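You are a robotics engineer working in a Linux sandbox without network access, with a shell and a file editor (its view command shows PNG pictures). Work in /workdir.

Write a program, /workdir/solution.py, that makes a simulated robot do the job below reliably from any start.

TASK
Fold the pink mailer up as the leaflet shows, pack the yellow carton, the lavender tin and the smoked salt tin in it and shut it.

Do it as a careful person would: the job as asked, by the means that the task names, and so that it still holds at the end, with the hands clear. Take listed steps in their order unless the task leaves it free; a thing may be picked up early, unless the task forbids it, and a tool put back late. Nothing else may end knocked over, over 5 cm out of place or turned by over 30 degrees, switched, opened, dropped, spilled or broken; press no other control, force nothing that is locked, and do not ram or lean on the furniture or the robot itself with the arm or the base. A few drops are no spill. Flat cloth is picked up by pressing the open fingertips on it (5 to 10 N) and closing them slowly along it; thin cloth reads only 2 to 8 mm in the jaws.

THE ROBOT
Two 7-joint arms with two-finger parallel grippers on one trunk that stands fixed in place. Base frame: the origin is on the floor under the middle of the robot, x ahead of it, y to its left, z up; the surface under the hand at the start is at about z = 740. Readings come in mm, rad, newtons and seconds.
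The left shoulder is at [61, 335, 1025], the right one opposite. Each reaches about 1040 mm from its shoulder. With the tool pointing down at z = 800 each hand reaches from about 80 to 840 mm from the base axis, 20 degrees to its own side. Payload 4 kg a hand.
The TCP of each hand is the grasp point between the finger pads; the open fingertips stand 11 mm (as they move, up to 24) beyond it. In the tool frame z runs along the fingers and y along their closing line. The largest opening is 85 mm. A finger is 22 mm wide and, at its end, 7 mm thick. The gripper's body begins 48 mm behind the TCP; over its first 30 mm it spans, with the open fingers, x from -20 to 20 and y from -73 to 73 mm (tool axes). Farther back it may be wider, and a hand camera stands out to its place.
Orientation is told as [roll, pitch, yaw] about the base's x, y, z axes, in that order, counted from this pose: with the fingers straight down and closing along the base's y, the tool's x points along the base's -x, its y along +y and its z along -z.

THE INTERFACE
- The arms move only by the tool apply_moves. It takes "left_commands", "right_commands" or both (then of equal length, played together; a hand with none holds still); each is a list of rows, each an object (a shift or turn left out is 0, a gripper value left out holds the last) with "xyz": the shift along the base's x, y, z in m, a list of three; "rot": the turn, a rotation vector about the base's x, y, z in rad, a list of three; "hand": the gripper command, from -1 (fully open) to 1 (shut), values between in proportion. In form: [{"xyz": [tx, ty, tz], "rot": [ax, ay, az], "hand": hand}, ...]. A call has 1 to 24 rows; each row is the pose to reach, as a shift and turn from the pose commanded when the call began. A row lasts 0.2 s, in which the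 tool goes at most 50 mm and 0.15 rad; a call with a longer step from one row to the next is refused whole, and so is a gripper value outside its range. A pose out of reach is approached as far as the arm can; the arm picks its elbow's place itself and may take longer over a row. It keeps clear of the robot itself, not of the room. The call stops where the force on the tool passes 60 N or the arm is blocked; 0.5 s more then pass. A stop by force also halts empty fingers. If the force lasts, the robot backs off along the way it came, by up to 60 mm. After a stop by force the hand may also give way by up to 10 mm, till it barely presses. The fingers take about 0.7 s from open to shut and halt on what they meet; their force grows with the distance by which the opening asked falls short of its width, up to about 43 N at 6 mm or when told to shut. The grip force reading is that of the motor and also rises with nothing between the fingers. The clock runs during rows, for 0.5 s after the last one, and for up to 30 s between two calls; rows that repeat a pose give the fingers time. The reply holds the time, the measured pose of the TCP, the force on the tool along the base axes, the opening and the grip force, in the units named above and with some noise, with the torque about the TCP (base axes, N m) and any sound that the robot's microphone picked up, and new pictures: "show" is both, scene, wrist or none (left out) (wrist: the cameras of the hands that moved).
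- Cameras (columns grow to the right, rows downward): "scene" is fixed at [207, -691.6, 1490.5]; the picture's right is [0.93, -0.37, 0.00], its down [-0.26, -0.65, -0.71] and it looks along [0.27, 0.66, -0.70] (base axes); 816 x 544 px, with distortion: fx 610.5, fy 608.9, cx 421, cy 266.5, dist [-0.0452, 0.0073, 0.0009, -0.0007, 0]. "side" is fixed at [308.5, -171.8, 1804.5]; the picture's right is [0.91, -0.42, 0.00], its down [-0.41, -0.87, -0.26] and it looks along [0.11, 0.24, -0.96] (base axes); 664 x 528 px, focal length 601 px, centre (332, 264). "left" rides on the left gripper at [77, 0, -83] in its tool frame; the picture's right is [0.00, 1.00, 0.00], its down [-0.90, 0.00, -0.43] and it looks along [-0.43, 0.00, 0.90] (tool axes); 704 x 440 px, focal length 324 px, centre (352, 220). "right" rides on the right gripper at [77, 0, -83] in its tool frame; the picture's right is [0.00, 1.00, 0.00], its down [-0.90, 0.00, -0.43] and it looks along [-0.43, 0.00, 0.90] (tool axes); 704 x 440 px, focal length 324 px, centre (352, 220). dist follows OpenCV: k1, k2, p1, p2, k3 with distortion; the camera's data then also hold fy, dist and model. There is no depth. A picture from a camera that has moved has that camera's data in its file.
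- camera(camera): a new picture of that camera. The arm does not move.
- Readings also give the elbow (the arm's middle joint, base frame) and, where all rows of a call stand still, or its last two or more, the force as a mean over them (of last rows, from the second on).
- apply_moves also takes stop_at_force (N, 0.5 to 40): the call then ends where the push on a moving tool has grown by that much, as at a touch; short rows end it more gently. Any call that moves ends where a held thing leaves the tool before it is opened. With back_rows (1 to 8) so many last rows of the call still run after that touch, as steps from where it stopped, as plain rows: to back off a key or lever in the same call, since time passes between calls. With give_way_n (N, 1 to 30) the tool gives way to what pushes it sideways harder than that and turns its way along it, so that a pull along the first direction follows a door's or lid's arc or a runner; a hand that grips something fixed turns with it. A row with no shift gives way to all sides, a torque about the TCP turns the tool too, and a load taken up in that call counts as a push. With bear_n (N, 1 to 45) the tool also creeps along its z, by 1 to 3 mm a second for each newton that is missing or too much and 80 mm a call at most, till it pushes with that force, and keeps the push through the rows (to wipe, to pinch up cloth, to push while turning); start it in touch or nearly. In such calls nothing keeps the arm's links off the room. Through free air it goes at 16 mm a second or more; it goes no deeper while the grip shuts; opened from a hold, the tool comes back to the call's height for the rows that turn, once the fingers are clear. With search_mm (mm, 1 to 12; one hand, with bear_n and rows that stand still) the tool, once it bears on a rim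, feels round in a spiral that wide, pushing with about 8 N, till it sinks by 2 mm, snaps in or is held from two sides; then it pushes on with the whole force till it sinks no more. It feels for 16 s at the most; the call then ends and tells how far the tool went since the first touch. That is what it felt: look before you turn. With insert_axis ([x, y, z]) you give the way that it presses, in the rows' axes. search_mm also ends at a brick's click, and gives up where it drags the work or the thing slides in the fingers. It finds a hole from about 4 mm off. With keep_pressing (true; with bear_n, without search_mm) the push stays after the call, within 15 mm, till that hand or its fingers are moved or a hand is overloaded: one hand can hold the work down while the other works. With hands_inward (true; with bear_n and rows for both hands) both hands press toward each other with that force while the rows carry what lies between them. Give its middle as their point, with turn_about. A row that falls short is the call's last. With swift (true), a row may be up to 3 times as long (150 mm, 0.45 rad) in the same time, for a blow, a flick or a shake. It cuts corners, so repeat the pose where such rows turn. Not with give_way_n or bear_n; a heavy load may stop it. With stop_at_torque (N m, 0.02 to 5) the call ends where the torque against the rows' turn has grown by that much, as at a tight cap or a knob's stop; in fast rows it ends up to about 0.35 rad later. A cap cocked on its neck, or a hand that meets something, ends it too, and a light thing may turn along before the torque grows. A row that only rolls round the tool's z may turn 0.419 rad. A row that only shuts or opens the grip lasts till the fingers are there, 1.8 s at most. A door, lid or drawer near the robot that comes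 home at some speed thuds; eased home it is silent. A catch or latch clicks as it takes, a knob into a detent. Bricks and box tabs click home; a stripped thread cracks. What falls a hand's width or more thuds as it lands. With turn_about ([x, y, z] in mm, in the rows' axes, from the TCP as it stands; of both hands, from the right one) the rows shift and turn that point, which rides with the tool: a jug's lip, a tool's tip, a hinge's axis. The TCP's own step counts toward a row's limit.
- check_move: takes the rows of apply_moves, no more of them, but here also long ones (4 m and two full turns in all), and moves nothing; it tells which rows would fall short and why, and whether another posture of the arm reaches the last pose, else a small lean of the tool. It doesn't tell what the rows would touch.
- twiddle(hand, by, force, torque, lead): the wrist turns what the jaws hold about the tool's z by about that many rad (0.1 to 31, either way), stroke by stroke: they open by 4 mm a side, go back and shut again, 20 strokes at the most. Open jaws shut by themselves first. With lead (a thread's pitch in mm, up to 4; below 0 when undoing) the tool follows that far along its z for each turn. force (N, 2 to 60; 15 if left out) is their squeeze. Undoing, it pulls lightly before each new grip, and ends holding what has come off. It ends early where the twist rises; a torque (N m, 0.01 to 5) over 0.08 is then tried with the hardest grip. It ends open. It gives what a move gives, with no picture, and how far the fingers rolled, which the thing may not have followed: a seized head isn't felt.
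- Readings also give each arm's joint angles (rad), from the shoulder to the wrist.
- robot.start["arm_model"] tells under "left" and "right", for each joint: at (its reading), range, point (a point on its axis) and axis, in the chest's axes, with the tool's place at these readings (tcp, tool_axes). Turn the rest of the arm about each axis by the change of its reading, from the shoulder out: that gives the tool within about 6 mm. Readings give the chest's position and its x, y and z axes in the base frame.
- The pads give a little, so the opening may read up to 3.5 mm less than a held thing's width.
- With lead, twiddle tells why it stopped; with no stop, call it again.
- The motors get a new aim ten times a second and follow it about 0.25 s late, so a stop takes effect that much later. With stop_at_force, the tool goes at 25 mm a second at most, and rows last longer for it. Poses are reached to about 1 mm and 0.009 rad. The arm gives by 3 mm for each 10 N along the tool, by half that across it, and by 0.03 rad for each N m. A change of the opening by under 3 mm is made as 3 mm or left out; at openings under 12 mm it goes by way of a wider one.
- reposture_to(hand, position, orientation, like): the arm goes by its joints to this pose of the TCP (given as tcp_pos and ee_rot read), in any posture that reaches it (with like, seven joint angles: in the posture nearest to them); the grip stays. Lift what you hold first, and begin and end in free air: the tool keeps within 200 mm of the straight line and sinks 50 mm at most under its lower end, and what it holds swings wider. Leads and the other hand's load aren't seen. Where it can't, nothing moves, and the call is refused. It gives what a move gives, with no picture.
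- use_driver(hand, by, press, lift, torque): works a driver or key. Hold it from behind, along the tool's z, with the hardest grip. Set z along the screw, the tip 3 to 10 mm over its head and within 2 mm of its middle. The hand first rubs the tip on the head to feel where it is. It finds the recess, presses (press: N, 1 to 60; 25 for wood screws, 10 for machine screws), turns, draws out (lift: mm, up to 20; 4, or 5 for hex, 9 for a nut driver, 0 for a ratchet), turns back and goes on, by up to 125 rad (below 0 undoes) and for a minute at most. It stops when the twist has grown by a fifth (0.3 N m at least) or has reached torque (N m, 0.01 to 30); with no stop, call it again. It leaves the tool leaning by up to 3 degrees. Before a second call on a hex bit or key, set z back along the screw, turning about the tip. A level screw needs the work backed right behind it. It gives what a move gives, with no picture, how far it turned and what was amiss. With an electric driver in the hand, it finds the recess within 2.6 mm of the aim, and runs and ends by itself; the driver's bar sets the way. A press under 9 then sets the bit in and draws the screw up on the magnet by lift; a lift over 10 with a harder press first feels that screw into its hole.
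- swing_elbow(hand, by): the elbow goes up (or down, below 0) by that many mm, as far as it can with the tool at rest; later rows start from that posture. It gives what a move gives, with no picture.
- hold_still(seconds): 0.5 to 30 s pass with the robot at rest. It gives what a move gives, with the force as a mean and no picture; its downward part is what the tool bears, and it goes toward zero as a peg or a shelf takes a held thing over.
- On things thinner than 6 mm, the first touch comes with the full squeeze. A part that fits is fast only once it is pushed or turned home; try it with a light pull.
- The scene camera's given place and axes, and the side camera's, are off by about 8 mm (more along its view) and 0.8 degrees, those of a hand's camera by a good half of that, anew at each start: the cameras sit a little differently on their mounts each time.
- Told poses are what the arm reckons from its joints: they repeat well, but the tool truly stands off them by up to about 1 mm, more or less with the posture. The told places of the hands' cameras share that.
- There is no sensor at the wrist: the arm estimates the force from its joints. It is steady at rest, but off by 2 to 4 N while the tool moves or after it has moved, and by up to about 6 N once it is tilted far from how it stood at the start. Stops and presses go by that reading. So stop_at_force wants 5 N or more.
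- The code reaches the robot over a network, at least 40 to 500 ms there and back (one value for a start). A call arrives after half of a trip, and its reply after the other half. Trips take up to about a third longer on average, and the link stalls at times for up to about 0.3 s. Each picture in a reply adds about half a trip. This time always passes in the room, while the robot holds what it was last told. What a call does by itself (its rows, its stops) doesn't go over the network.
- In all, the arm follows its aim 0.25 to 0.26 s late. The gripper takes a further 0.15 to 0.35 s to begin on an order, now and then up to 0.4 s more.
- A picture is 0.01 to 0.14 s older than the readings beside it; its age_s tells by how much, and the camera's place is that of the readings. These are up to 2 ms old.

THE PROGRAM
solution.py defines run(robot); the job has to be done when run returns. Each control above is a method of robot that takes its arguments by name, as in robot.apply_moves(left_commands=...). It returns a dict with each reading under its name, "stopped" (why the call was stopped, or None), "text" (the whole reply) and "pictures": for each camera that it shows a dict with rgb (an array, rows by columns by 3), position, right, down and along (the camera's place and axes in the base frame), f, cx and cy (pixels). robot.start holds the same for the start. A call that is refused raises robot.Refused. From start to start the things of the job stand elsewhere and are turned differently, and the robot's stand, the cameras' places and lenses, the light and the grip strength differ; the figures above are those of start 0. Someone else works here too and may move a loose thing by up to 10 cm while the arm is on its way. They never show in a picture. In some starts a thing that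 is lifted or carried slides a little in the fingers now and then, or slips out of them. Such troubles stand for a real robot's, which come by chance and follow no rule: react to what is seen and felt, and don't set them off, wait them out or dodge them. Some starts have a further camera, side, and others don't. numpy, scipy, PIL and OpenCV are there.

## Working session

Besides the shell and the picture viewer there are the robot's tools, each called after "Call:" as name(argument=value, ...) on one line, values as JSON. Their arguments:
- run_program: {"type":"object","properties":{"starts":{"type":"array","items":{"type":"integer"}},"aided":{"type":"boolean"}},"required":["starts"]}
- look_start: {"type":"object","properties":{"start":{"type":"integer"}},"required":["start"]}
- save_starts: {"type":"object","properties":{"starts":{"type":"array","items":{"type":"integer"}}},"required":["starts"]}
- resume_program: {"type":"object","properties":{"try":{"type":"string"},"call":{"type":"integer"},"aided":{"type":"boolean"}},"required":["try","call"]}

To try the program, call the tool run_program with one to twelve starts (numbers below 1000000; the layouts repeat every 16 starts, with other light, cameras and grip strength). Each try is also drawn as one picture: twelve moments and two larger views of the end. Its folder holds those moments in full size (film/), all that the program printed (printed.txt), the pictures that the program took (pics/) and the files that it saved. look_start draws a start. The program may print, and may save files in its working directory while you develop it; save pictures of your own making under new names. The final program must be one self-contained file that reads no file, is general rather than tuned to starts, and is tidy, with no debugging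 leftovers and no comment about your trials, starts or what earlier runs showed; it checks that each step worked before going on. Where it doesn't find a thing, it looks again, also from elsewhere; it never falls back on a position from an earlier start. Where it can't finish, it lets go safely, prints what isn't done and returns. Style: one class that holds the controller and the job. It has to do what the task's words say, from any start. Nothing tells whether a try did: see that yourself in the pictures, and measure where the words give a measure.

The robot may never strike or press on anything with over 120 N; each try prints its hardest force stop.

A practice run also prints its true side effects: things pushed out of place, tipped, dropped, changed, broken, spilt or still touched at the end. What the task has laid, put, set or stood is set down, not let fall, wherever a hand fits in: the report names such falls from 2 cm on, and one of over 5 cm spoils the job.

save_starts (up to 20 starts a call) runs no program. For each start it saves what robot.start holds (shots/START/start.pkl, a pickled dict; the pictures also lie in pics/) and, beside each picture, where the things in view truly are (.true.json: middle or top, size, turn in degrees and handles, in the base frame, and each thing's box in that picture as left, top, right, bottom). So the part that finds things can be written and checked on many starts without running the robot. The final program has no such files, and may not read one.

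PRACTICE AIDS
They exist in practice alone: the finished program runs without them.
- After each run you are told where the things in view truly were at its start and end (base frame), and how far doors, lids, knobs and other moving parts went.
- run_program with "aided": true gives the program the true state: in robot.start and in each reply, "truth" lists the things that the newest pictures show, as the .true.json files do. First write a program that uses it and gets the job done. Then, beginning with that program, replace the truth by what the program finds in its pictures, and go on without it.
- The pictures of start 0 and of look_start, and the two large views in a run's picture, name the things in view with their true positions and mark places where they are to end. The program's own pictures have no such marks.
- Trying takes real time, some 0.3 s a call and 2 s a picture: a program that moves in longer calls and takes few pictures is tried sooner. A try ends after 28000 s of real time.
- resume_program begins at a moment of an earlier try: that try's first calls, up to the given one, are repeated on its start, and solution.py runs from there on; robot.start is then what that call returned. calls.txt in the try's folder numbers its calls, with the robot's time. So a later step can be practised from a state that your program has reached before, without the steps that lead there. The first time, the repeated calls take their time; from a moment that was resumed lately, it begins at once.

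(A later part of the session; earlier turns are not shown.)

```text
truly, parts that move: pink mailer back wall turns from 90 (shut) to 0 (open) degrees: -0 at the start, -0.1 to 163.9 on the way, 91.2 at the end; pink mailer front wall turns from 90 (shut) to 0 (open) degrees: 0 at the start, 0 to 159.4 on the way, 89.2 at the end; pink mailer right outer wall turns from 90 (shut) to 0 (open) degrees: -0 at the start, -0.1 to 90.4 on the way, 89.5 at the end; pink mailer right back ear turns from 90 (shut) to 0 (open) degrees: 0 at the start, -78.8 to 170.9 on the way, 89.5 at the end; pink mailer left outer wall turns from 90 (shut) to 0 (open) degrees: -0 at the start, -0 to 90.4 on the way, 89.6 at the end; pink mailer right front ear turns from 90 (shut) to 0 (open) degrees: -0 at the start, -67.1 to 158.9 on the way, 89.5 at the end; pink mailer tuck flap turns from 90 (shut) to 0 (open) degrees: -0 at the start, -0 to 122.9 on the way, 88.3 at the end; pink mailer left back ear turns from 90 (shut) to 0 (open) degrees: 0 at the start, -78.8 to 158.1 on the way, 89.5 at the end
The mailer is folded, packed and shut.

start 191: the program ran to its end; ended at 547 s after 270 calls; force stops 0; side effects: none; picture: runs/085_start191/film.png
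truly, at the start (base frame, mm): pink mailer middle [440.0, 183.0, 741.0], turned -78.0 degrees; yellow carton middle [488.0, -304.0, 755.0], turned 7.0 degrees; pink mailer inside top [444.0, 184.0, 743.0], turned -78.0 degrees; lavender tin middle [468.0, -146.0, 756.0], turned 7.0 degrees; smoked salt tin middle [478.0, -225.0, 756.0], turned 7.0 degrees; pink mailer back wall middle [523.0, 201.0, 741.0], turned to -0.0 degrees (shut 90.0, open 0.0); pink mailer left back ear middle [499.0, 307.0, 741.0], turned to 0.0 degrees (shut 90.0, open 0.0); pink mailer left outer wall middle [415.0, 300.0, 741.0], turned to -0.0 degrees (shut 90.0, open 0.0); pink mailer lid middle [604.0, 218.0, 741.0], turned to -0.0 degrees (shut 90.0, open 0.0); pink mailer left lid wing middle [583.0, 315.0, 741.0], turned to 0.0 degrees (shut 90.0, open 0.0); pink mailer left wall top middle [408.0, 333.0, 741.0], turned to 0.0 degrees (shut 90.0, open 0.0); orange prep tray middle [478.0, -227.0, 745.0], turned 7.0 degrees; pink mailer front wall middle [358.0, 166.0, 741.0], turned to 0.0 degrees (shut 90.0, open 0.0); pink mailer right back ear middle [544.0, 94.0, 741.0], turned to 0.0 degrees (shut 90.0, open 0.0); pink mailer left inner wall middle [401.0, 365.0, 741.0], turned to 0.0 degrees (shut 90.0, open 0.0); pink mailer left front ear middle [336.0, 272.0, 741.0], turned to -0.0 degrees (shut 90.0, open 0.0)
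truly, at the end (base frame, mm): pink mailer middle [427.0, 233.0, 741.0], turned -91.0 degrees; yellow carton middle [403.0, 234.0, 754.0], turned 88.0 degrees; pink mailer inside top [431.0, 233.0, 743.0], turned -91.0 degrees; lavender tin middle [449.0, 279.0, 755.0], turned 7.0 degrees; smoked salt tin middle [449.0, 214.0, 755.0], turned 6.0 degrees; pink mailer right wall top middle [426.0, 148.0, 803.0], turned to 90.1 degrees (shut 90.0, open 0.0); pink mailer left wall top middle [428.0, 318.0, 802.0], turned to 93.1 degrees (shut 90.0, open 0.0); pink mailer left outer wall middle [428.0, 321.0, 772.0], turned to 89.6 degrees (shut 90.0, open 0.0); pink mailer right outer wall middle [426.0, 144.0, 772.0], turned to 89.5 degrees (shut 90.0, open 0.0); pink mailer left lid wing middle [429.0, 310.0, 778.0], turned to 89.0 degrees (shut 90.0, open 0.0); pink mailer right lid wing middle [427.0, 155.0, 778.0], turned to 89.0 degrees (shut 90.0, open 0.0); pink mailer left front ear middle [397.0, 318.0, 771.0], turned to 89.5 degrees (shut 90.0, open 0.0); pink mailer right front ear middle [395.0, 148.0, 771.0], turned to 89.5 degrees (shut 90.0, open 0.0); pink mailer right inner wall middle [426.0, 151.0, 773.0], turned to 89.2 degrees (shut 90.0, open 0.0); pink mailer left inner wall middle [428.0, 314.0, 772.0], turned to 86.2 degrees (shut 90.0, open 0.0); pink mailer right back ear middle [455.0, 147.0, 770.0], turned to 89.5 degrees (shut 90.0, open 0.0)
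truly, parts that move: pink mailer back wall turns from 90 (shut) to 0 (open) degrees: -0 at the start, -0.1 to 163.7 on the way, 91.2 at the end; pink mailer left back ear turns from 90 (shut) to 0 (open) degrees: 0 at the start, -78.8 to 158.1 on the way, 89.5 at the end; pink mailer left outer wall turns from 90 (shut) to 0 (open) degrees: -0 at the start, -0 to 90.4 on the way, 89.6 at the end; pink mailer lid turns from 90 (shut) to 0 (open) degrees: -0 at the start, -2 to 91.3 on the way, 91.3 at the end; pink mailer left lid wing turns from 90 (shut) to 0 (open) degrees: 0 at the start, 0 to 165 on the way, 89 at the end; pink mailer left wall top turns from 90 (shut) to 0 (open) degrees: 0 at the start, -0.7 to 99.2 on the way, 93.1 at the end; pink mailer front wall turns from 90 (shut) to 0 (open) degrees: 0 at the start, 0 to 160.6 on the way, 89.2 at the end; pink mailer right back ear turns from 90 (shut) to 0 (open) degrees: 0 at the start, -78.8 to 164.9 on the way, 89.5 at the end
The mailer is folded, packed and shut.
```

```bash
cd /workdir; r=runs/085_start183; cat $r/printed.txt; ls $r $r/pics | tail -70; sed -n 195,262p $r/calls.txt | cut -c1-220
```

```text
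packing the smoked salt tin: stopped in row 14 (right hand): the held thing left the tool; the commanded pose is now the measured one
The mailer is folded, packed and shut.
260_scene.json
260_scene.png
261_side.json
261_side.png
263_right.json
263_right.png
265_right.json
265_right.png
267_left.json
267_left.png
268_right.json
268_right.png
269_scene.json
269_scene.png
270_side.json
270_side.png
272_right.json
272_right.png
274_right.json
274_right.png
276_left.json
276_left.png
277_right.json
277_right.png
278_scene.json
278_scene.png
279_side.json
279_side.png
281_right.json
281_right.png
283_right.json
283_right.png
289_left.json
289_left.png
297_left.json
297_left.png
298_right.json
298_right.png
299_right.json
299_right.png
301_left.json
301_left.png
302_right.json
302_right.png
303_scene.json
303_scene.png
304_side.json
304_side.png
307_left.json
307_left.png
313_left.json
313_left.png
314_right.json
314_right.png
323_left.json
323_left.png
324_right.json
324_right.png
328_right.json
328_right.png
335_left.json
335_left.png
336_right.json
336_right.png
340_right.json
340_right.png
352_left.json
352_left.png
353_right.json
353_right.png
195 393.2 s apply_moves
196 394.9 s apply_moves
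197 396.4 s apply_moves
198 398.2 s apply_moves
199 401.7 s apply_moves
200 402.0 s camera
201 402.3 s camera
202 402.6 s camera
203 407.1 s apply_moves
204 407.3 s camera
205 408.7 s apply_moves
206 408.9 s camera
207 409.9 s apply_moves
208 411.5 s apply_moves
209 413.5 s apply_moves
210 414.8 s apply_moves
211 418.4 s apply_moves
212 421.4 s apply_moves
213 424.9 s apply_moves
214 428.6 s apply_moves
215 430.1 s apply_moves
216 430.3 s camera
217 430.6 s camera
218 430.9 s camera
219 432.9 s apply_moves
220 433.1 s camera
221 433.4 s camera
222 433.7 s camera
223 434.0 s camera
224 437.6 s apply_moves
225 437.7 s camera
226 439.2 s apply_moves
227 439.4 s camera
228 443.0 s apply_moves
229 443.1 s camera
230 443.4 s camera
231 443.7 s camera
232 443.9 s camera
233 447.6 s apply_moves
234 447.7 s camera
235 449.1 s apply_moves
236 449.3 s camera
237 452.9 s apply_moves
238 453.1 s camera
239 453.3 s camera
240 453.6 s camera
241 453.9 s camera
242 457.5 s apply_moves
243 457.7 s camera
244 458.9 s apply_moves
245 459.1 s camera
246 460.3 s apply_moves
247 461.9 s apply_moves
248 463.4 s apply_moves
249 464.9 s apply_moves
250 465.8 s apply_moves
251 465.9 s camera
252 468.1 s apply_moves
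253 469.6 s apply_moves
254 470.8 s apply_moves
255 472.5 s apply_moves
256 474.3 s apply_moves
257 477.6 s apply_moves
258 477.7 s camera
259 478.0 s camera
260 478.3 s camera
261 479.9 s apply_moves
262 480.1 s camera
```

View /workdir/runs/085_start183/film.png

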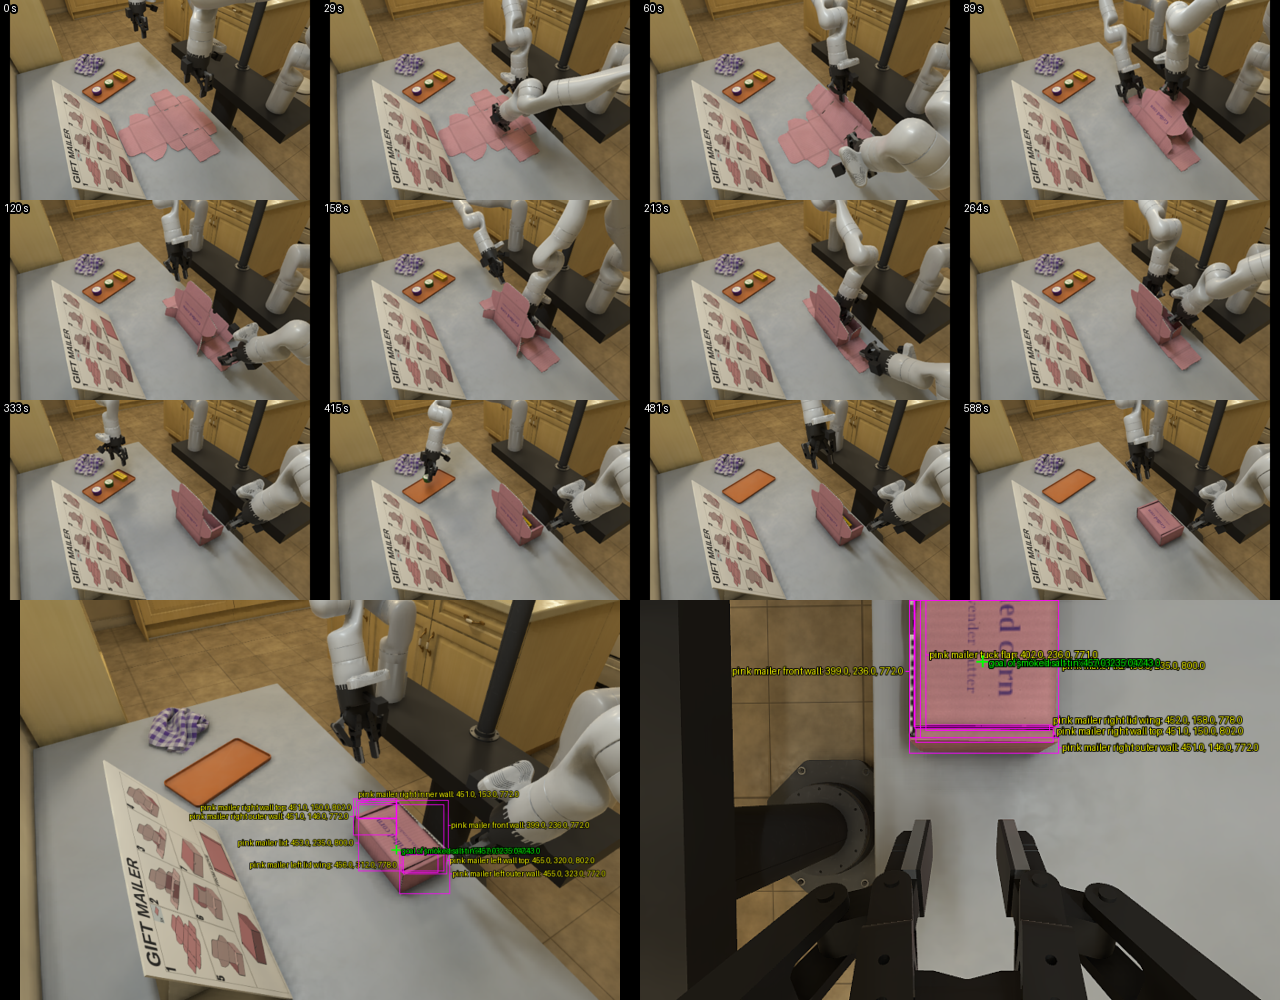

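```bash
cd /workdir; cat p4.py
```

```text
    # ---------------------------------------------------------------- packing

    def grasp_axes(self, name):
        """Tool axes for an item: upright across the carton's ends, or leaning so that a tin can go in by the lid."""
        place = self.items[name]
        if 'carton' in name:
            too_far = self.stretch('right', self.in_base((*place[:2], 110), TOOL_DOWN)) - 715
            return lean(SHOULDER['right'][:2] - place[:2], np.clip(too_far / 5.4, 0, 9),
                        polar(wrap(place[2] - 15, 180) + 105))

        def cost(heading):
            axes = lean(polar(heading), 21, polar(heading))
            reach = self.stretch('right', self.in_base((*place[:2], 16), axes, 62))
            fingers = place[:2] + np.outer((-38, 38), axes[:2, 1])
            room = min(np.linalg.norm(fingers - self.items[other][:2], axis=1).min()
                       for other in ITEMS if other != name)
            return abs(heading - 180) / 10 + max(280 - reach, reach - 705, 0) + 3 * max(42 - room, 0)

        heading = min(range(20, 211, 10), key=cost)
        return lean(polar(heading), 21, polar(heading))

    def spot_item(self, name, hand='right'):
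        """Measures an item in a new picture of a hand's camera; False if it doesn't show clearly."""
        view = self.picture(hand)
        rough = self.rough_place([view], name, self.items[name])
        if rough is None:
            return False
        guesses = [guess for guess in (rough, self.items[name]) if np.linalg.norm(guess[:2] - rough[:2]) < 40]
        place, clear = max((self.trace_top(view, name, guess) for guess in guesses), key=lambda trace: trace[1])
        self.items[name] = place if clear > 0.7 else rough
        return clear > 0.7

    def search_item(self, name):
        """Looks for an item from higher up, round its last place and the tray, and with the room's cameras."""
        for x, y in (self.items[name][:2], self.tray[:2], (450, 100), (450, -300)):
            self.go(right=self.in_base((np.clip(x, 350, 600), y - 100, 250), lean((0, -1), 25, (0, 1)), 62), hold=1)
            views = [self.picture(hand) for hand in SIDES]
            for looks in (views, views[1:], self.room_pictures()):
                place = self.rough_place(looks, name, np.array([x, y]))
                if place is not None:
                    self.items[name] = place
                    return
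        raise RuntimeError('the %s was not found' % name)

    def pick(self, name):
        """Comes down on an item, measuring it again at each height, and grips it.  Gives the height of the
        fingertips over the item's bottom."""
        wide, narrow, held, height = (85, 72, 76, 9) if 'carton' in name else (62, 40, 43, 12)
        z, low, axes = 110, 42, self.grasp_axes(name)
        for _ in range(10):
            aimed = self.items[name]
            if self.in_mailer(aimed):
                raise RuntimeError('the %s already lies in the mailer' % name)
            self.go(right=self.round_lid(self.in_base((*aimed[:2], z), axes, wide)), hold=1)
            seen = self.spot_item(name)
            moved = np.linalg.norm(self.items[name][:2] - aimed[:2])
            if seen and z <= low and moved < 6 and (self.grasp_axes(name)[:, 1] @ axes[:, 1]) ** 2 > 0.97:
                break
            if not seen and moved < 6:
                self.search_item(name)
            if not seen and z == low:
                low += 17
            z, axes = low if seen and moved < 30 else 110, self.grasp_axes(name)
        else:
            raise RuntimeError('the %s cannot be made out' % name)
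        axes = self.grasp_axes(name) if 'carton' in name else axes
        (x, y, _), z = self.items[name], max(self.ground(self.items[name]) - TABLE + height, 13)
        self.go(right=self.in_base((x, y, 38), axes, wide))
        self.go(right=self.in_base((x, y, z), axes, wide), step=10, feel=12)
        self.go(right=self.in_base((x, y, z), axes, narrow), hold=3)
        if self.gap('right') < held:
            raise RuntimeError('the %s is not in the fingers' % name)
        self.load = name, self.aim['right']
        height = z - (self.ground(self.items[name]) - TABLE)
        self.go(right=self.in_base((x, y, height + 38), axes, narrow), step=15)
        return height

    def pack(self, name):
        """Sets the carton down along the front wall, or a tin in the free room behind it."""
        height = self.pick(name)
        carton = 'carton' in name
        second = name == ITEMS[2] and self.to_mailer(self.items[ITEMS[1]])[0] < 0
        x, y, lane, free = (0, -24, -24, 85) if carton else (19 if second else -19, 23, 19, 52)
        axes, grip, gap = lean((0, -1), 0 if carton else 21, (0, -1)), self.aim['right'][2], self.gap('right')

        def spot(x, y, z, opening=grip):
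            return self.at((x, y, height + z), axes, opening)

        self.go(right=self.round_lid(spot(185, -24, 38)), step=35)
        self.confirm('left')
        self.go(right=[spot(135, lane, 75), spot(x, lane, 75)], step=35)
        if self.gap('right') < gap - 3:
            raise RuntimeError('the %s slipped out of the fingers' % name)
        self.go(right=[spot(x, y - 2 + 4 * carton, 38), spot(x, y, 14)], step=20)
        self.go(right=spot(x, y, 2.5), step=6, hold=1)
        self.load, self.items[name] = None, np.array([*spot(x, y, 0)[0][:2], self.model['yaw']])
        self.go(right=[spot(x, y, 2.5, free)] * 3 + [spot(x, y, 26, free)], step=25)
        self.go(right=[spot(x, min(y, 0), 80, free), self.at((130, -40, 135), axes, 30)])

    def packed(self, name):
        """Whether an item is seen to lie in the mailer."""
        if not self.spot_item(name, 'left' if self.to_mailer(self.items[name])[0] < -10 else 'right'):
            self.search_item(name)
        return self.in_mailer(self.items[name])

    def tin_is_aside(self):
        return self.packed(ITEMS[1]) and abs(self.to_mailer(self.items[ITEMS[1]])[0]) > 40

    def push_tin_aside(self):
        """Pushes the first tin toward the nearer side wall, to make room for the second."""
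        x, y = self.to_mailer(self.items[ITEMS[1]])
        if abs(x) > 40:
            return
        s, y, axes = np.sign(x), np.clip(y, 0, 25), lean((0, -1), 21, (0, -1))
        start, end = x - 42 * s, 11 * s
        self.go(right=[self.at(p, axes) for p in ((130, -40, 135), (start, 0, 92), (start, y, 38))])
        self.go(right=self.at((start, y, 13), axes), step=10, feel=12)
        self.go(right=self.at((end, y, 13), axes), step=12, hold=1)
        self.go(right=[self.at(p, axes) for p in ((0, y, 38), (10, 0, 92), (130, -40, 135))])

    # ---------------------------------------------------------------- wings, tuck flap and lid

    def by_lid(self, hand, x, before, along, opening):
        """The waypoint, from the side, with the front fingertip this far before the standing lid and along it."""
        s, tilt = SIDES[hand], turn(EX, self.lid_angle())
        return self.at((0, 54, 62.5) + tilt @ (s * x, opening / 2 - before, along),
                       tilt @ lean((s, 0), 70, (-s, 0)), opening)

    def lid_angle(self):
        """How far the lid leans forward from upright."""
        return self.model['back'] - 90 + self.model['lid']

    def fold_wing(self, hand):
        """Swings a wing round with one open finger and pinches it flat on the lid, so that it springs back
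        to square.  The other hand holds its own side wall."""
        def swing(angle):
            x, before = 36 * polar(angle)
            return self.by_lid(hand, 77.5 + x, before, 52, 54)

        s, name = SIDES[hand], hand + ' wing'
        if hand == 'left':
            self.grip_side('right', -25)
        else:
            self.hold_rim()
        self.confirm(hand)
        shutting = [self.by_lid(hand, x, before, 52, opening) for x, before, opening in ((50, 24, 44), (43, 12, 22))]
        self.go(**{hand: [self.by_lid(hand, 175, -27, 85, 54), self.by_lid(hand, 105, -27, 52, 54)]})
        pinched = self.by_lid(hand, 42, 8, 52, 13)
        self.go(hold=2, **{hand: [swing(a) for a in range(-30, 121, 15)] + shutting + [pinched]})
        if self.model[name] > 60:
            self.wait(3)
        self.go(step=25, **{hand: shutting[::-1] + [swing(a) for a in (120, 105, 90, 75)] + [
            self.by_lid(hand, 130, 25, 65, 54), self.by_lid(hand, 175, 25, 90, 54)]})
        self.model[name] = 89.0
        if hand == 'left':
            self.free_side('right', -25)
        else:
            self.free_rim()

    def fold_tuck(self):
        """The right hand holds the lid by its flat wing; a left finger bends the tuck flap well past square."""
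        axes = lean((-1, 0), 10, (-1, 0))

        def finger(angle, radius=36.0):
            z, y = radius * polar(angle)
            return self.at((0, 54 - y, 166.5 + z), axes)

        self.go(right=[self.by_lid('right', 165, 18, 85, 36), self.by_lid('right', 64, 18, 58, 36)],
                left=[self.at((-190, 60, 240), lean((-1, 0), 20, (0.3, 1))), self.at((-150, 85, 250), axes),
                      self.at((-40, 85, 250), axes)])
        self.model['lid'] -= self.lid_angle()
        self.go(right=self.by_lid('right', 64, 0, 58, 0), hold=3)
        if not 1 < self.gap('right') < 9:
            raise RuntimeError('the lid is not in the fingers')
        way = [self.at((0, 85, 240), axes), finger(-45, 44)] + [finger(a) for a in range(-22, 119, 20)]
        self.go(left=way, step=25, hold=2)
        way = [finger(a) for a in (100, 80, 60, 40)] + [self.at((-20, 20, 225), axes), self.at((-170, 0, 225), axes)]
        self.go(left=way, step=35)
        self.model['tuck'] = 64.0
        self.go(right=[self.by_lid('right', 64, 18, 58, 36)] * 3 + [self.by_lid('right', 175, 18, 85, 54)])

    def shut_lid(self):
        """One finger leads the lid down while the other bends the tuck flap in behind the front wall."""
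        def jaws(back, front):
            y, z = front - back
            fingers = unit((0, -z, y))
            return self.at((35, *(back + front) / 2), np.column_stack([-EX, np.cross(fingers, -EX), fingers]),
                           min(np.hypot(y, z), 85))

        def behind(point, opening=85.0):
            return jaws(point, point - (opening, 0))

        self.hold_rim()
        self.confirm('right')
        rest = lid_point(self.lid_angle(), 88) + (12, 0)
        self.go(right=[self.at((150, 20, 225), lean((1, 0), 25, (-1, 0)), 85), behind(np.array([rest[0], 225]))])
        if self.lid_angle() < 66:
            # The lid goes down till the front finger can pass over the end of the tuck flap, onto its face.
            lowest = np.clip(125 - self.model['tuck'], 58, 70)
            way = [lid_point(a, 88) for a in np.linspace(self.lid_angle(), lowest, 6)]
            self.go(right=[behind(point) for point in [rest] + way], step=25, hold=1)
            self.go(right=behind(way[-1], 37), step=4, hold=2)
            way = [jaws(lid_point(a, 68), lid_point(a, 104, 114, 24)) for a in (52, 58, 64, 70, 76)]
            self.go(right=way[0], step=6, hold=1)
            if self.gap('right') > 46:
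                raise RuntimeError('the tuck flap has caught on a finger')
            self.go(right=way[1:], hold=1)
        self.go(right=behind(lid_point(80, 68), 58), hold=2)
        self.go(right=[behind(lid_point(a, 68), 58) for a in (85, 90, 94, 98)], hold=2)
        self.go(right=[behind(lid_point(90, 68) + (0, z), 58) for z in (5, 25, 90)])
        self.model.update(lid=90.0, tuck=90.0)
        self.free_rim()

    # ---------------------------------------------------------------- the job

    def attempt(self, what, action, done, folds=None):
        """Does a step and looks at the result, till done() holds; folds gives the ranges that it may change."""
        for _ in range(4):
            try:
                self.slide_back()
                action()
            except RuntimeError as error:
                print('%s: %s' % (what, error))
                self.withdraw()
            self.inspect(folds)
            if done():
                return
        raise RuntimeError(what + ' did not work')

    def fold(self, what, action, least, **others):
        """Attempts a step till the folds in least stand at these angles or more."""
        self.attempt(what, action, lambda: all(self.model[name] >= angle for name, angle in least.items()),
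                     {**{name: (0, angle + 42) for name, angle in least.items()}, **others})

    def fold_box(self):
        self.fold('raising the front wall', self.raise_front, {'front': 55})
        self.fold('raising the back wall', self.raise_back, {'back': 28}, front=(30, 100))
        for wall, action, least in (('back', self.set_back, 88), ('front', self.set_front, 82)):
            self.fold('setting the %s wall' % wall, action, {wall: least},
                      **{'%s %s ear' % (side, wall): (-63, 0) for side in SIDES})
        for side in ('right', 'left'):
            self.fold('folding the %s ears' % side, lambda: self.fold_ears(side),
                      dict.fromkeys((side + ' front ear', side + ' back ear'), EAR_FOLDED),
                      front=(70, 105), back=(70, 105))
        for side in ('right', 'left'):
            self.clicks = 0
            self.attempt('folding the %s wall' % side, lambda: self.fold_side(side),
                         lambda: side in self.locked and self.model[side + ' outer'] > 80, {side + ' outer': (20, 97)})
            self.loose -= {name for name in FOLDS if name.startswith(side) and 'wing' not in name}
            self.model.update({side + part: 90.0 for part in (' outer', ' top', ' inner')})
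        self.loose.clear()
        self.model.update(front=90.0, back=90.0)

    def pack_box(self):
        for name in ITEMS:
            self.attempt('packing the ' + name, lambda: self.pack(name), lambda: self.packed(name))
            if name == ITEMS[1]:
                self.attempt('making room for the second tin', self.push_tin_aside, self.tin_is_aside)

    def shut_box(self):
        self.fold('folding the left wing', lambda: self.fold_wing('left'), {'left wing': 82}, lid=(-14, 28))
        self.fold('folding the tuck flap', self.fold_tuck, {'tuck': 52}, lid=(-14, 28))
        self.fold('folding the right wing', lambda: self.fold_wing('right'), {'right wing': 82}, lid=(-14, 28))
        self.fold('shutting the lid', self.shut_lid, {'lid': 84}, lid=(0, 91), tuck=(42, 98))

    def run(self):
        steps = [('finding the things', self.survey), ('folding the mailer', self.fold_box),
                 ('packing it', self.pack_box), ('shutting it', self.shut_box)]
        try:
            while steps:
                steps[0][1]()
                steps.pop(0)
            print('The mailer is folded, packed and shut.')
        except (RuntimeError, ValueError, self.robot.Refused) as error:
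            print('Not done: %s (%s).' % (', '.join(name for name, _ in steps), error))
            self.withdraw()


def run(robot):
    MailerJob(robot).run()
```

```bash
cd /workdir; cat mont.py; r=runs/085_start183; ls $r/pics/*.png | xargs -n1 basename | awk -F_ '$1>225 && $1<305' | tr '\n' ' '; ls $r $r/film; sed -n 1,5p $r/calls.txt; cat p2.py
```

```text
"""python3 mont.py RUN cols item...   item = name[:x0,y0,x1,y1]; tiles scaled to one size"""
import sys,cv2,numpy as np,glob
run,cols=sys.argv[1],int(sys.argv[2]); d=glob.glob('runs/%s*'%run)[0]; W=1400//cols; ims=[]
for it in sys.argv[3:]:
    n,_,c=it.partition(':'); f=(glob.glob('%s/pics/%s.png'%(d,n)) or glob.glob('%s/film/%s*.png'%(d,n)) or glob.glob('%s/%s.png'%(d,n)))[0]; a=cv2.imread(f)
    if c: x0,y0,x1,y1=map(int,c.split(',')); a=a[y0:y1,x0:x1]
    a=cv2.resize(a,(W,int(a.shape[0]*W/a.shape[1])),interpolation=cv2.INTER_CUBIC); cv2.putText(a,n,(4,16),0,.55,(0,255,255),2); ims.append(a)
rows=[]
for i in range(0,len(ims),cols):
    r=ims[i:i+cols]; H=max(a.shape[0] for a in r); r=np.hstack([np.pad(a,((0,H-a.shape[0]),(0,0),(0,0))) for a in r]); rows.append(np.pad(r,((0,0),(0,W*cols-r.shape[1]),(0,0))))
cv2.imwrite('v/a.png',np.vstack(rows))
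228_left.png 229_right.png 230_left.png 237_left.png 238_right.png 239_left.png 241_right.png 243_right.png 254_left.png 255_right.png 256_right.png 258_left.png 259_right.png 260_scene.png 261_side.png 263_right.png 265_right.png 267_left.png 268_right.png 269_scene.png 270_side.png 272_right.png 274_right.png 276_left.png 277_right.png 278_scene.png 279_side.png 281_right.png 283_right.png 289_left.png 297_left.png 298_right.png 299_right.png 301_left.png 302_right.png 303_scene.png 304_side.png runs/085_start183:
calls.txt
film
film.png
pics
printed.txt
solution.py

runs/085_start183/film:
00_0s.png
01_29s.png
02_60s.png
03_89s.png
04_120s.png
05_158s.png
06_213s.png
07_264s.png
08_333s.png
09_415s.png
10_481s.png
11_588s.png
1 2.2 s reposture_to
2 4.5 s reposture_to
3 6.1 s apply_moves
4 6.2 s camera
5 6.5 s camera
    def ground(self, place):
        """Height of what an item stands on at this place: the mailer's floor, the tray or the table."""
        if self.in_mailer(place):
            return TABLE + BOARD
        return TABLE + (4 if self.tray_gap(place[:2]) < 0 else 0)

    def in_mailer(self, place):
        return bool((abs(self.to_mailer(place)) < (80, 52)).all())

    def to_mailer(self, place):
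        return (np.asarray(place)[:2] - (self.model['x'], self.model['y'])) @ turn(EZ, self.model['yaw'])[:2, :2]

    def tray_gap(self, points):
        """Least distance of level points from the tray's rim, below 0 within it."""
        outside = abs((np.atleast_2d(points) - self.tray[:2]) @ turn(EZ, self.tray[2])[:2, :2]) - (75, 130)
        return (np.linalg.norm(np.maximum(outside, 0), axis=1) + np.minimum(outside.max(1), 0)).min()

    def fit_mailer(self, views, model, folds):
        """The model fitted to the views, and how well it suits them (0 to 1); folds gives the ranges of the
        folds that may have changed a lot."""
        for rough in (True, False, False) if folds else (True,):
            for name in sorted(folds, key=FOLDS.index):
                model = self.scan_fold(views, model, name, *folds[name])
            if rough:
                model = self.match_silhouette(views, model, dict(x=6, y=6, yaw=2), 3)[0]
            model = self.match_edges(views, model, dict(x=20, y=20, yaw=8, **dict.fromkeys(sorted(self.loose), 5)))
        support = self.edge_support(views, model)[1]
        return model, support.sum() / max(len(support), 60)

    def look(self, *hands, folds=None):
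        """Brings the model up to date with new pictures; False if they don't show the mailer as expected."""
        self.loose |= set(folds or ())
        views = [self.picture(hand) for hand in hands]
        model, support = self.fit_mailer(views, self.model, folds or {})
        if support < 0.7:
            wide = {name: (self.model[name] - 42, self.model[name] + 42) for name in self.loose}
            model, support = max((model, support), self.fit_mailer(views, self.model, {**wide, **(folds or {})}),
                                 key=lambda fit: fit[1])
        if support < 0.45:
            return False
        self.model = model
        return True

    def confirm(self, hand, folds=None):
        """A last look by the hand that is about to work on the mailer, which has to lie where it was."""
        before = self.model
        if not self.look(hand, folds=folds) or np.linalg.norm(self.to_mailer((before['x'], before['y']))) > 12:
            raise RuntimeError('the mailer is not where it was')

    def inspect(self, folds=None):
        """Looks at the mailer with both hands; if it has gone, finds it from higher up and looks again."""
        for height in (0, 230, 280):
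            if height:
                self.go(**{hand: self.lookout(hand, height) for hand in SIDES}, hold=1)
                views = [self.picture(hand) for hand in SIDES] + self.room_pictures()
                starts = [{**self.model, 'x': self.model['x'] + x, 'y': self.model['y'] + y}
                          for x in (-80, 0, 80) for y in (-80, 0, 80)]
                found = [self.match_silhouette(views, start, dict(x=24, y=24, yaw=12)) for start in starts]
                self.model = max(found, key=lambda f: f[1])[0]
            self.go(**{hand: self.lookout(hand) for hand in SIDES}, hold=1)
            self.keep_posture()
            self.resync()
            if self.look(*SIDES, folds=folds):
                return
        raise RuntimeError('the mailer cannot be made out')

    # ---------------------------------------------------------------- motion

    def take(self, reply):
        self.reply = {**self.reply, **reply}
        self.clicks += sum(line.count('click') for line in reply['text'].splitlines() if line.startswith('heard'))

    def tool_pose(self, hand):
        """The measured TCP and tool axes in the base frame."""
        offset = [self.model[hand, k] for k in (6, 7, 8)]
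        return (np.array(self.reply[hand + '_tcp_pos']) + offset,
                Rotation.from_euler('xyz', self.reply[hand + '_ee_rot']).as_matrix() @ TOOL_DOWN)

    def resync(self, hands=SIDES):
        for hand in hands:
            self.aim[hand] = (*self.tool_pose(hand), self.aim[hand][2])

    def gap(self, hand):
        return self.reply[hand + '_opening']

    def push(self, hand):
        return np.linalg.norm(self.reply[hand + '_contact_force'])

    @staticmethod
    def in_base(tip, axes, opening=0.0):
        """A waypoint (TCP, tool axes, opening) from the middle of the fingertips, its height over the table."""
        return np.array(tip, float) + TABLE * EZ - axes[:, 2] * tip_length(opening), axes, opening

    def at(self, tip, axes, opening=0.0):
        """A waypoint from fingertips and tool axes in the mailer's frame."""
        yaw = turn(EZ, self.model['yaw'])
        return self.in_base(yaw @ tip + (self.model['x'], self.model['y'], 0), yaw @ axes, opening)

    def touch(self, point, direction, axes, opening=0.0):
        """The waypoint at which the fingertip corner that leads in a direction is at a point."""
        corners = np.array([(x, s * (opening / 2 + y), z) for x in (-11, 11) for s in (-1, 1)
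                            for y, z in ((4, 0), (13, -8))]) @ axes.T
        lead = corners @ direction
        return self.at(point - corners[lead > lead.max() - 0.05].mean(0), axes, opening)

    def lookout(self, hand, height=150):
        """The waypoint from which a hand's camera looks straight down on its half of the mailer."""
        s, (x, y) = SIDES[hand], np.clip((self.model['x'], self.model['y']), (280, 60), (540, 380))
        return self.in_base((x - 15, y - 150 * s, height), lean((0, -s), 25, (0, s)), 30)

    def round_lid(self, waypoint):
        """The right hand's way to a waypoint; it passes the standing lid and its flat wing well to the side."""
        ends = self.aim['right'], waypoint
        x, y = np.transpose([self.to_mailer(end[0]) for end in ends])
        if y[0] * y[1] > 0 and x.min() > 150:
            return [waypoint]
        shifts = np.outer(np.maximum(260 - x, 0), turn(EZ, self.model['yaw']) @ EX)
        return [(tcp + shift, axes, opening) for (tcp, axes, opening), shift in zip(ends, shifts)] + [waypoint]

    @staticmethod
    def stretch(hand, waypoint):
        """Distance of the wrist from the shoulder at a waypoint."""
        return np.linalg.norm(waypoint[0] - 310 * waypoint[1][:, 2] - SHOULDER[hand])

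    def plan_rows(self, ways, step):
        """Rows along the hands' waypoints, leg by leg in step with each other, and the leg of each row."""
        rows, legs = {hand: [] for hand in ways}, []
        for leg in range(max(map(len, ways.values()))):
            ends, count = {}, 1
            for hand, way in ways.items():
                ends[hand] = [np.array([*tcp, *split_axes(axes, SIDES[hand]), opening]) for tcp, axes, opening
                              in ((rows[hand] or [self.aim[hand]])[-1], way[min(leg, len(way) - 1)])]
                turns = Rotation.from_matrix([join_axes(p[3:6]) for p in np.linspace(*ends[hand], 9)])
                swing = 8 * (turns[1:] * turns[:-1].inv()).magnitude().max()
                count = max(count, np.linalg.norm(ends[hand][1][:3] - ends[hand][0][:3]) / step, swing / 0.145)
            count = int(np.ceil(count - 1e-6))
            legs += [leg] * count
            for hand in ways:
                rows[hand] += [(p[:3], join_axes(p[3:6]), p[6]) for p in np.linspace(*ends[hand], count + 1)[1:]]
        return rows, legs

    def go(self, step=45.0, hold=0, feel=None, **ways):
        """Moves the hands (left=, right=) through a waypoint or a list of them, at step mm a row at most,
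        and rests there for hold rows.  With feel, meeting that force on the way is an error."""
        ways = {hand: way if isinstance(way, list) else [way] for hand, way in ways.items()}
        rows, legs = self.plan_rows(ways, step)
        legs += legs[-1:] * hold
        for first in range(0, len(legs), 24):
            chunk = {hand: (rows[hand] + rows[hand][-1:] * hold)[first:first + 24] for hand in ways}
            options = dict(stop_at_force=feel) if feel else {}
            self.take(self.robot.apply_moves(**options, **{hand + '_commands': [
                dict(xyz=((tcp - self.aim[hand][0]) / 1000).tolist(), hand=1 - round(float(opening), 1) / 42.5,
                     rot=Rotation.from_matrix(axes @ self.aim[hand][1].T).as_rotvec().tolist())
                for tcp, axes, opening in chunk[hand]] for hand in ways}))
            stopped = self.reply['stopped']
            row = re.search(r'row (\d+)', stopped or '')
            done = min(int(row.group(1)), len(legs) - first) if row else 0
            self.aim.update({hand: chunk[hand][done - 1] for hand in ways})
            rest = {hand: ways.get(hand, [self.aim[hand]]) for hand in SIDES}
            if stopped:
                self.resync()
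                if self.load or 'left the tool' not in stopped:
                    raise RuntimeError(stopped)
                # Such a stop also comes when fingers leave the card they press on; it takes both hands' push.
                leg = legs[max(first + done - 2, 0)]
                return self.go(step, hold, feel, **{hand: way[min(leg, len(way) - 1):] for hand, way in rest.items()})
            short = [hand for hand in ways if hand + ' hand out of reach' in self.reply['text'] and self.push(hand) < 8
                     and np.linalg.norm(self.tool_pose(hand)[0] - self.aim[hand][0]) > 2.5]
            self.resync(short)
            if short and first + 24 < len(legs):
                leg = legs[first + 24]
                return self.go(step, hold, feel, **{hand: way[min(leg, len(way) - 1):] for hand, way in ways.items()})

    def wait(self, seconds):
        self.take(self.robot.hold_still(seconds=seconds))

    def press(self, hand, waypoint, least=8.0):
        """Presses on the card with a holding hand and checks that it bears."""
        self.go(step=11, hold=1, **{hand: waypoint})
        if self.push(hand) < least:
            raise RuntimeError('the %s hand does not hold the mailer down' % hand)

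    def bear_down(self, hand, way):
        """Presses on through waypoints, giving the creases time to yield wherever the push grows high."""
        for waypoint in way:
            for _ in range(4):
                if self.push(hand) > 42:
                    self.wait(2)
            self.go(hold=1, **{hand: waypoint})

    def withdraw(self):
        """Puts a held item back, lets go, backs out along the fingers and lifts both hands over the mailer's sides."""
        self.resync()
        if self.load:
            (name, source), self.load = self.load, None
            tcp, axes, opening = self.aim['right']
            high = max(tcp[2], TABLE + 110)
            if self.gap('right') < opening + 3:
                self.items[name] = np.array([*tcp[:2], 0])
            else:
                with suppress(RuntimeError):
                    self.go(right=(np.array([*tcp[:2], high]), axes, opening), step=30)
                    self.go(right=self.round_lid((np.array([*source[0][:2], high]), *source[1:])), step=30)
                    self.go(right=(source[0] + 15 * EZ, *source[1:]), step=30)
                    self.go(right=source, step=6, hold=1)
        for hand in SIDES:
            for backing in (70, 0):
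                self.resync()
                tcp, axes, opening = self.aim[hand]
                opening = min(max(opening, self.gap(hand)) + 16, 85)
                back = tcp - backing * axes[:, 2]
                high = np.array([*back[:2], max(back[2], TABLE + 260)])
                with suppress(RuntimeError):
                    self.go(step=30, **{hand: [(point, axes, opening) for point in (tcp, tcp, tcp, back, high)]})
                    break
        with suppress(RuntimeError):
            self.go(**{hand: self.lookout(hand, 250) for hand in SIDES})
```

```bash
cd /workdir; python3 mont.py 085_start183 3 254_left 255_right 256_right 258_left 259_right 263_right 265_right 283_right 297_left 298_right 299_right 302_right
```

```text
(no output)
```

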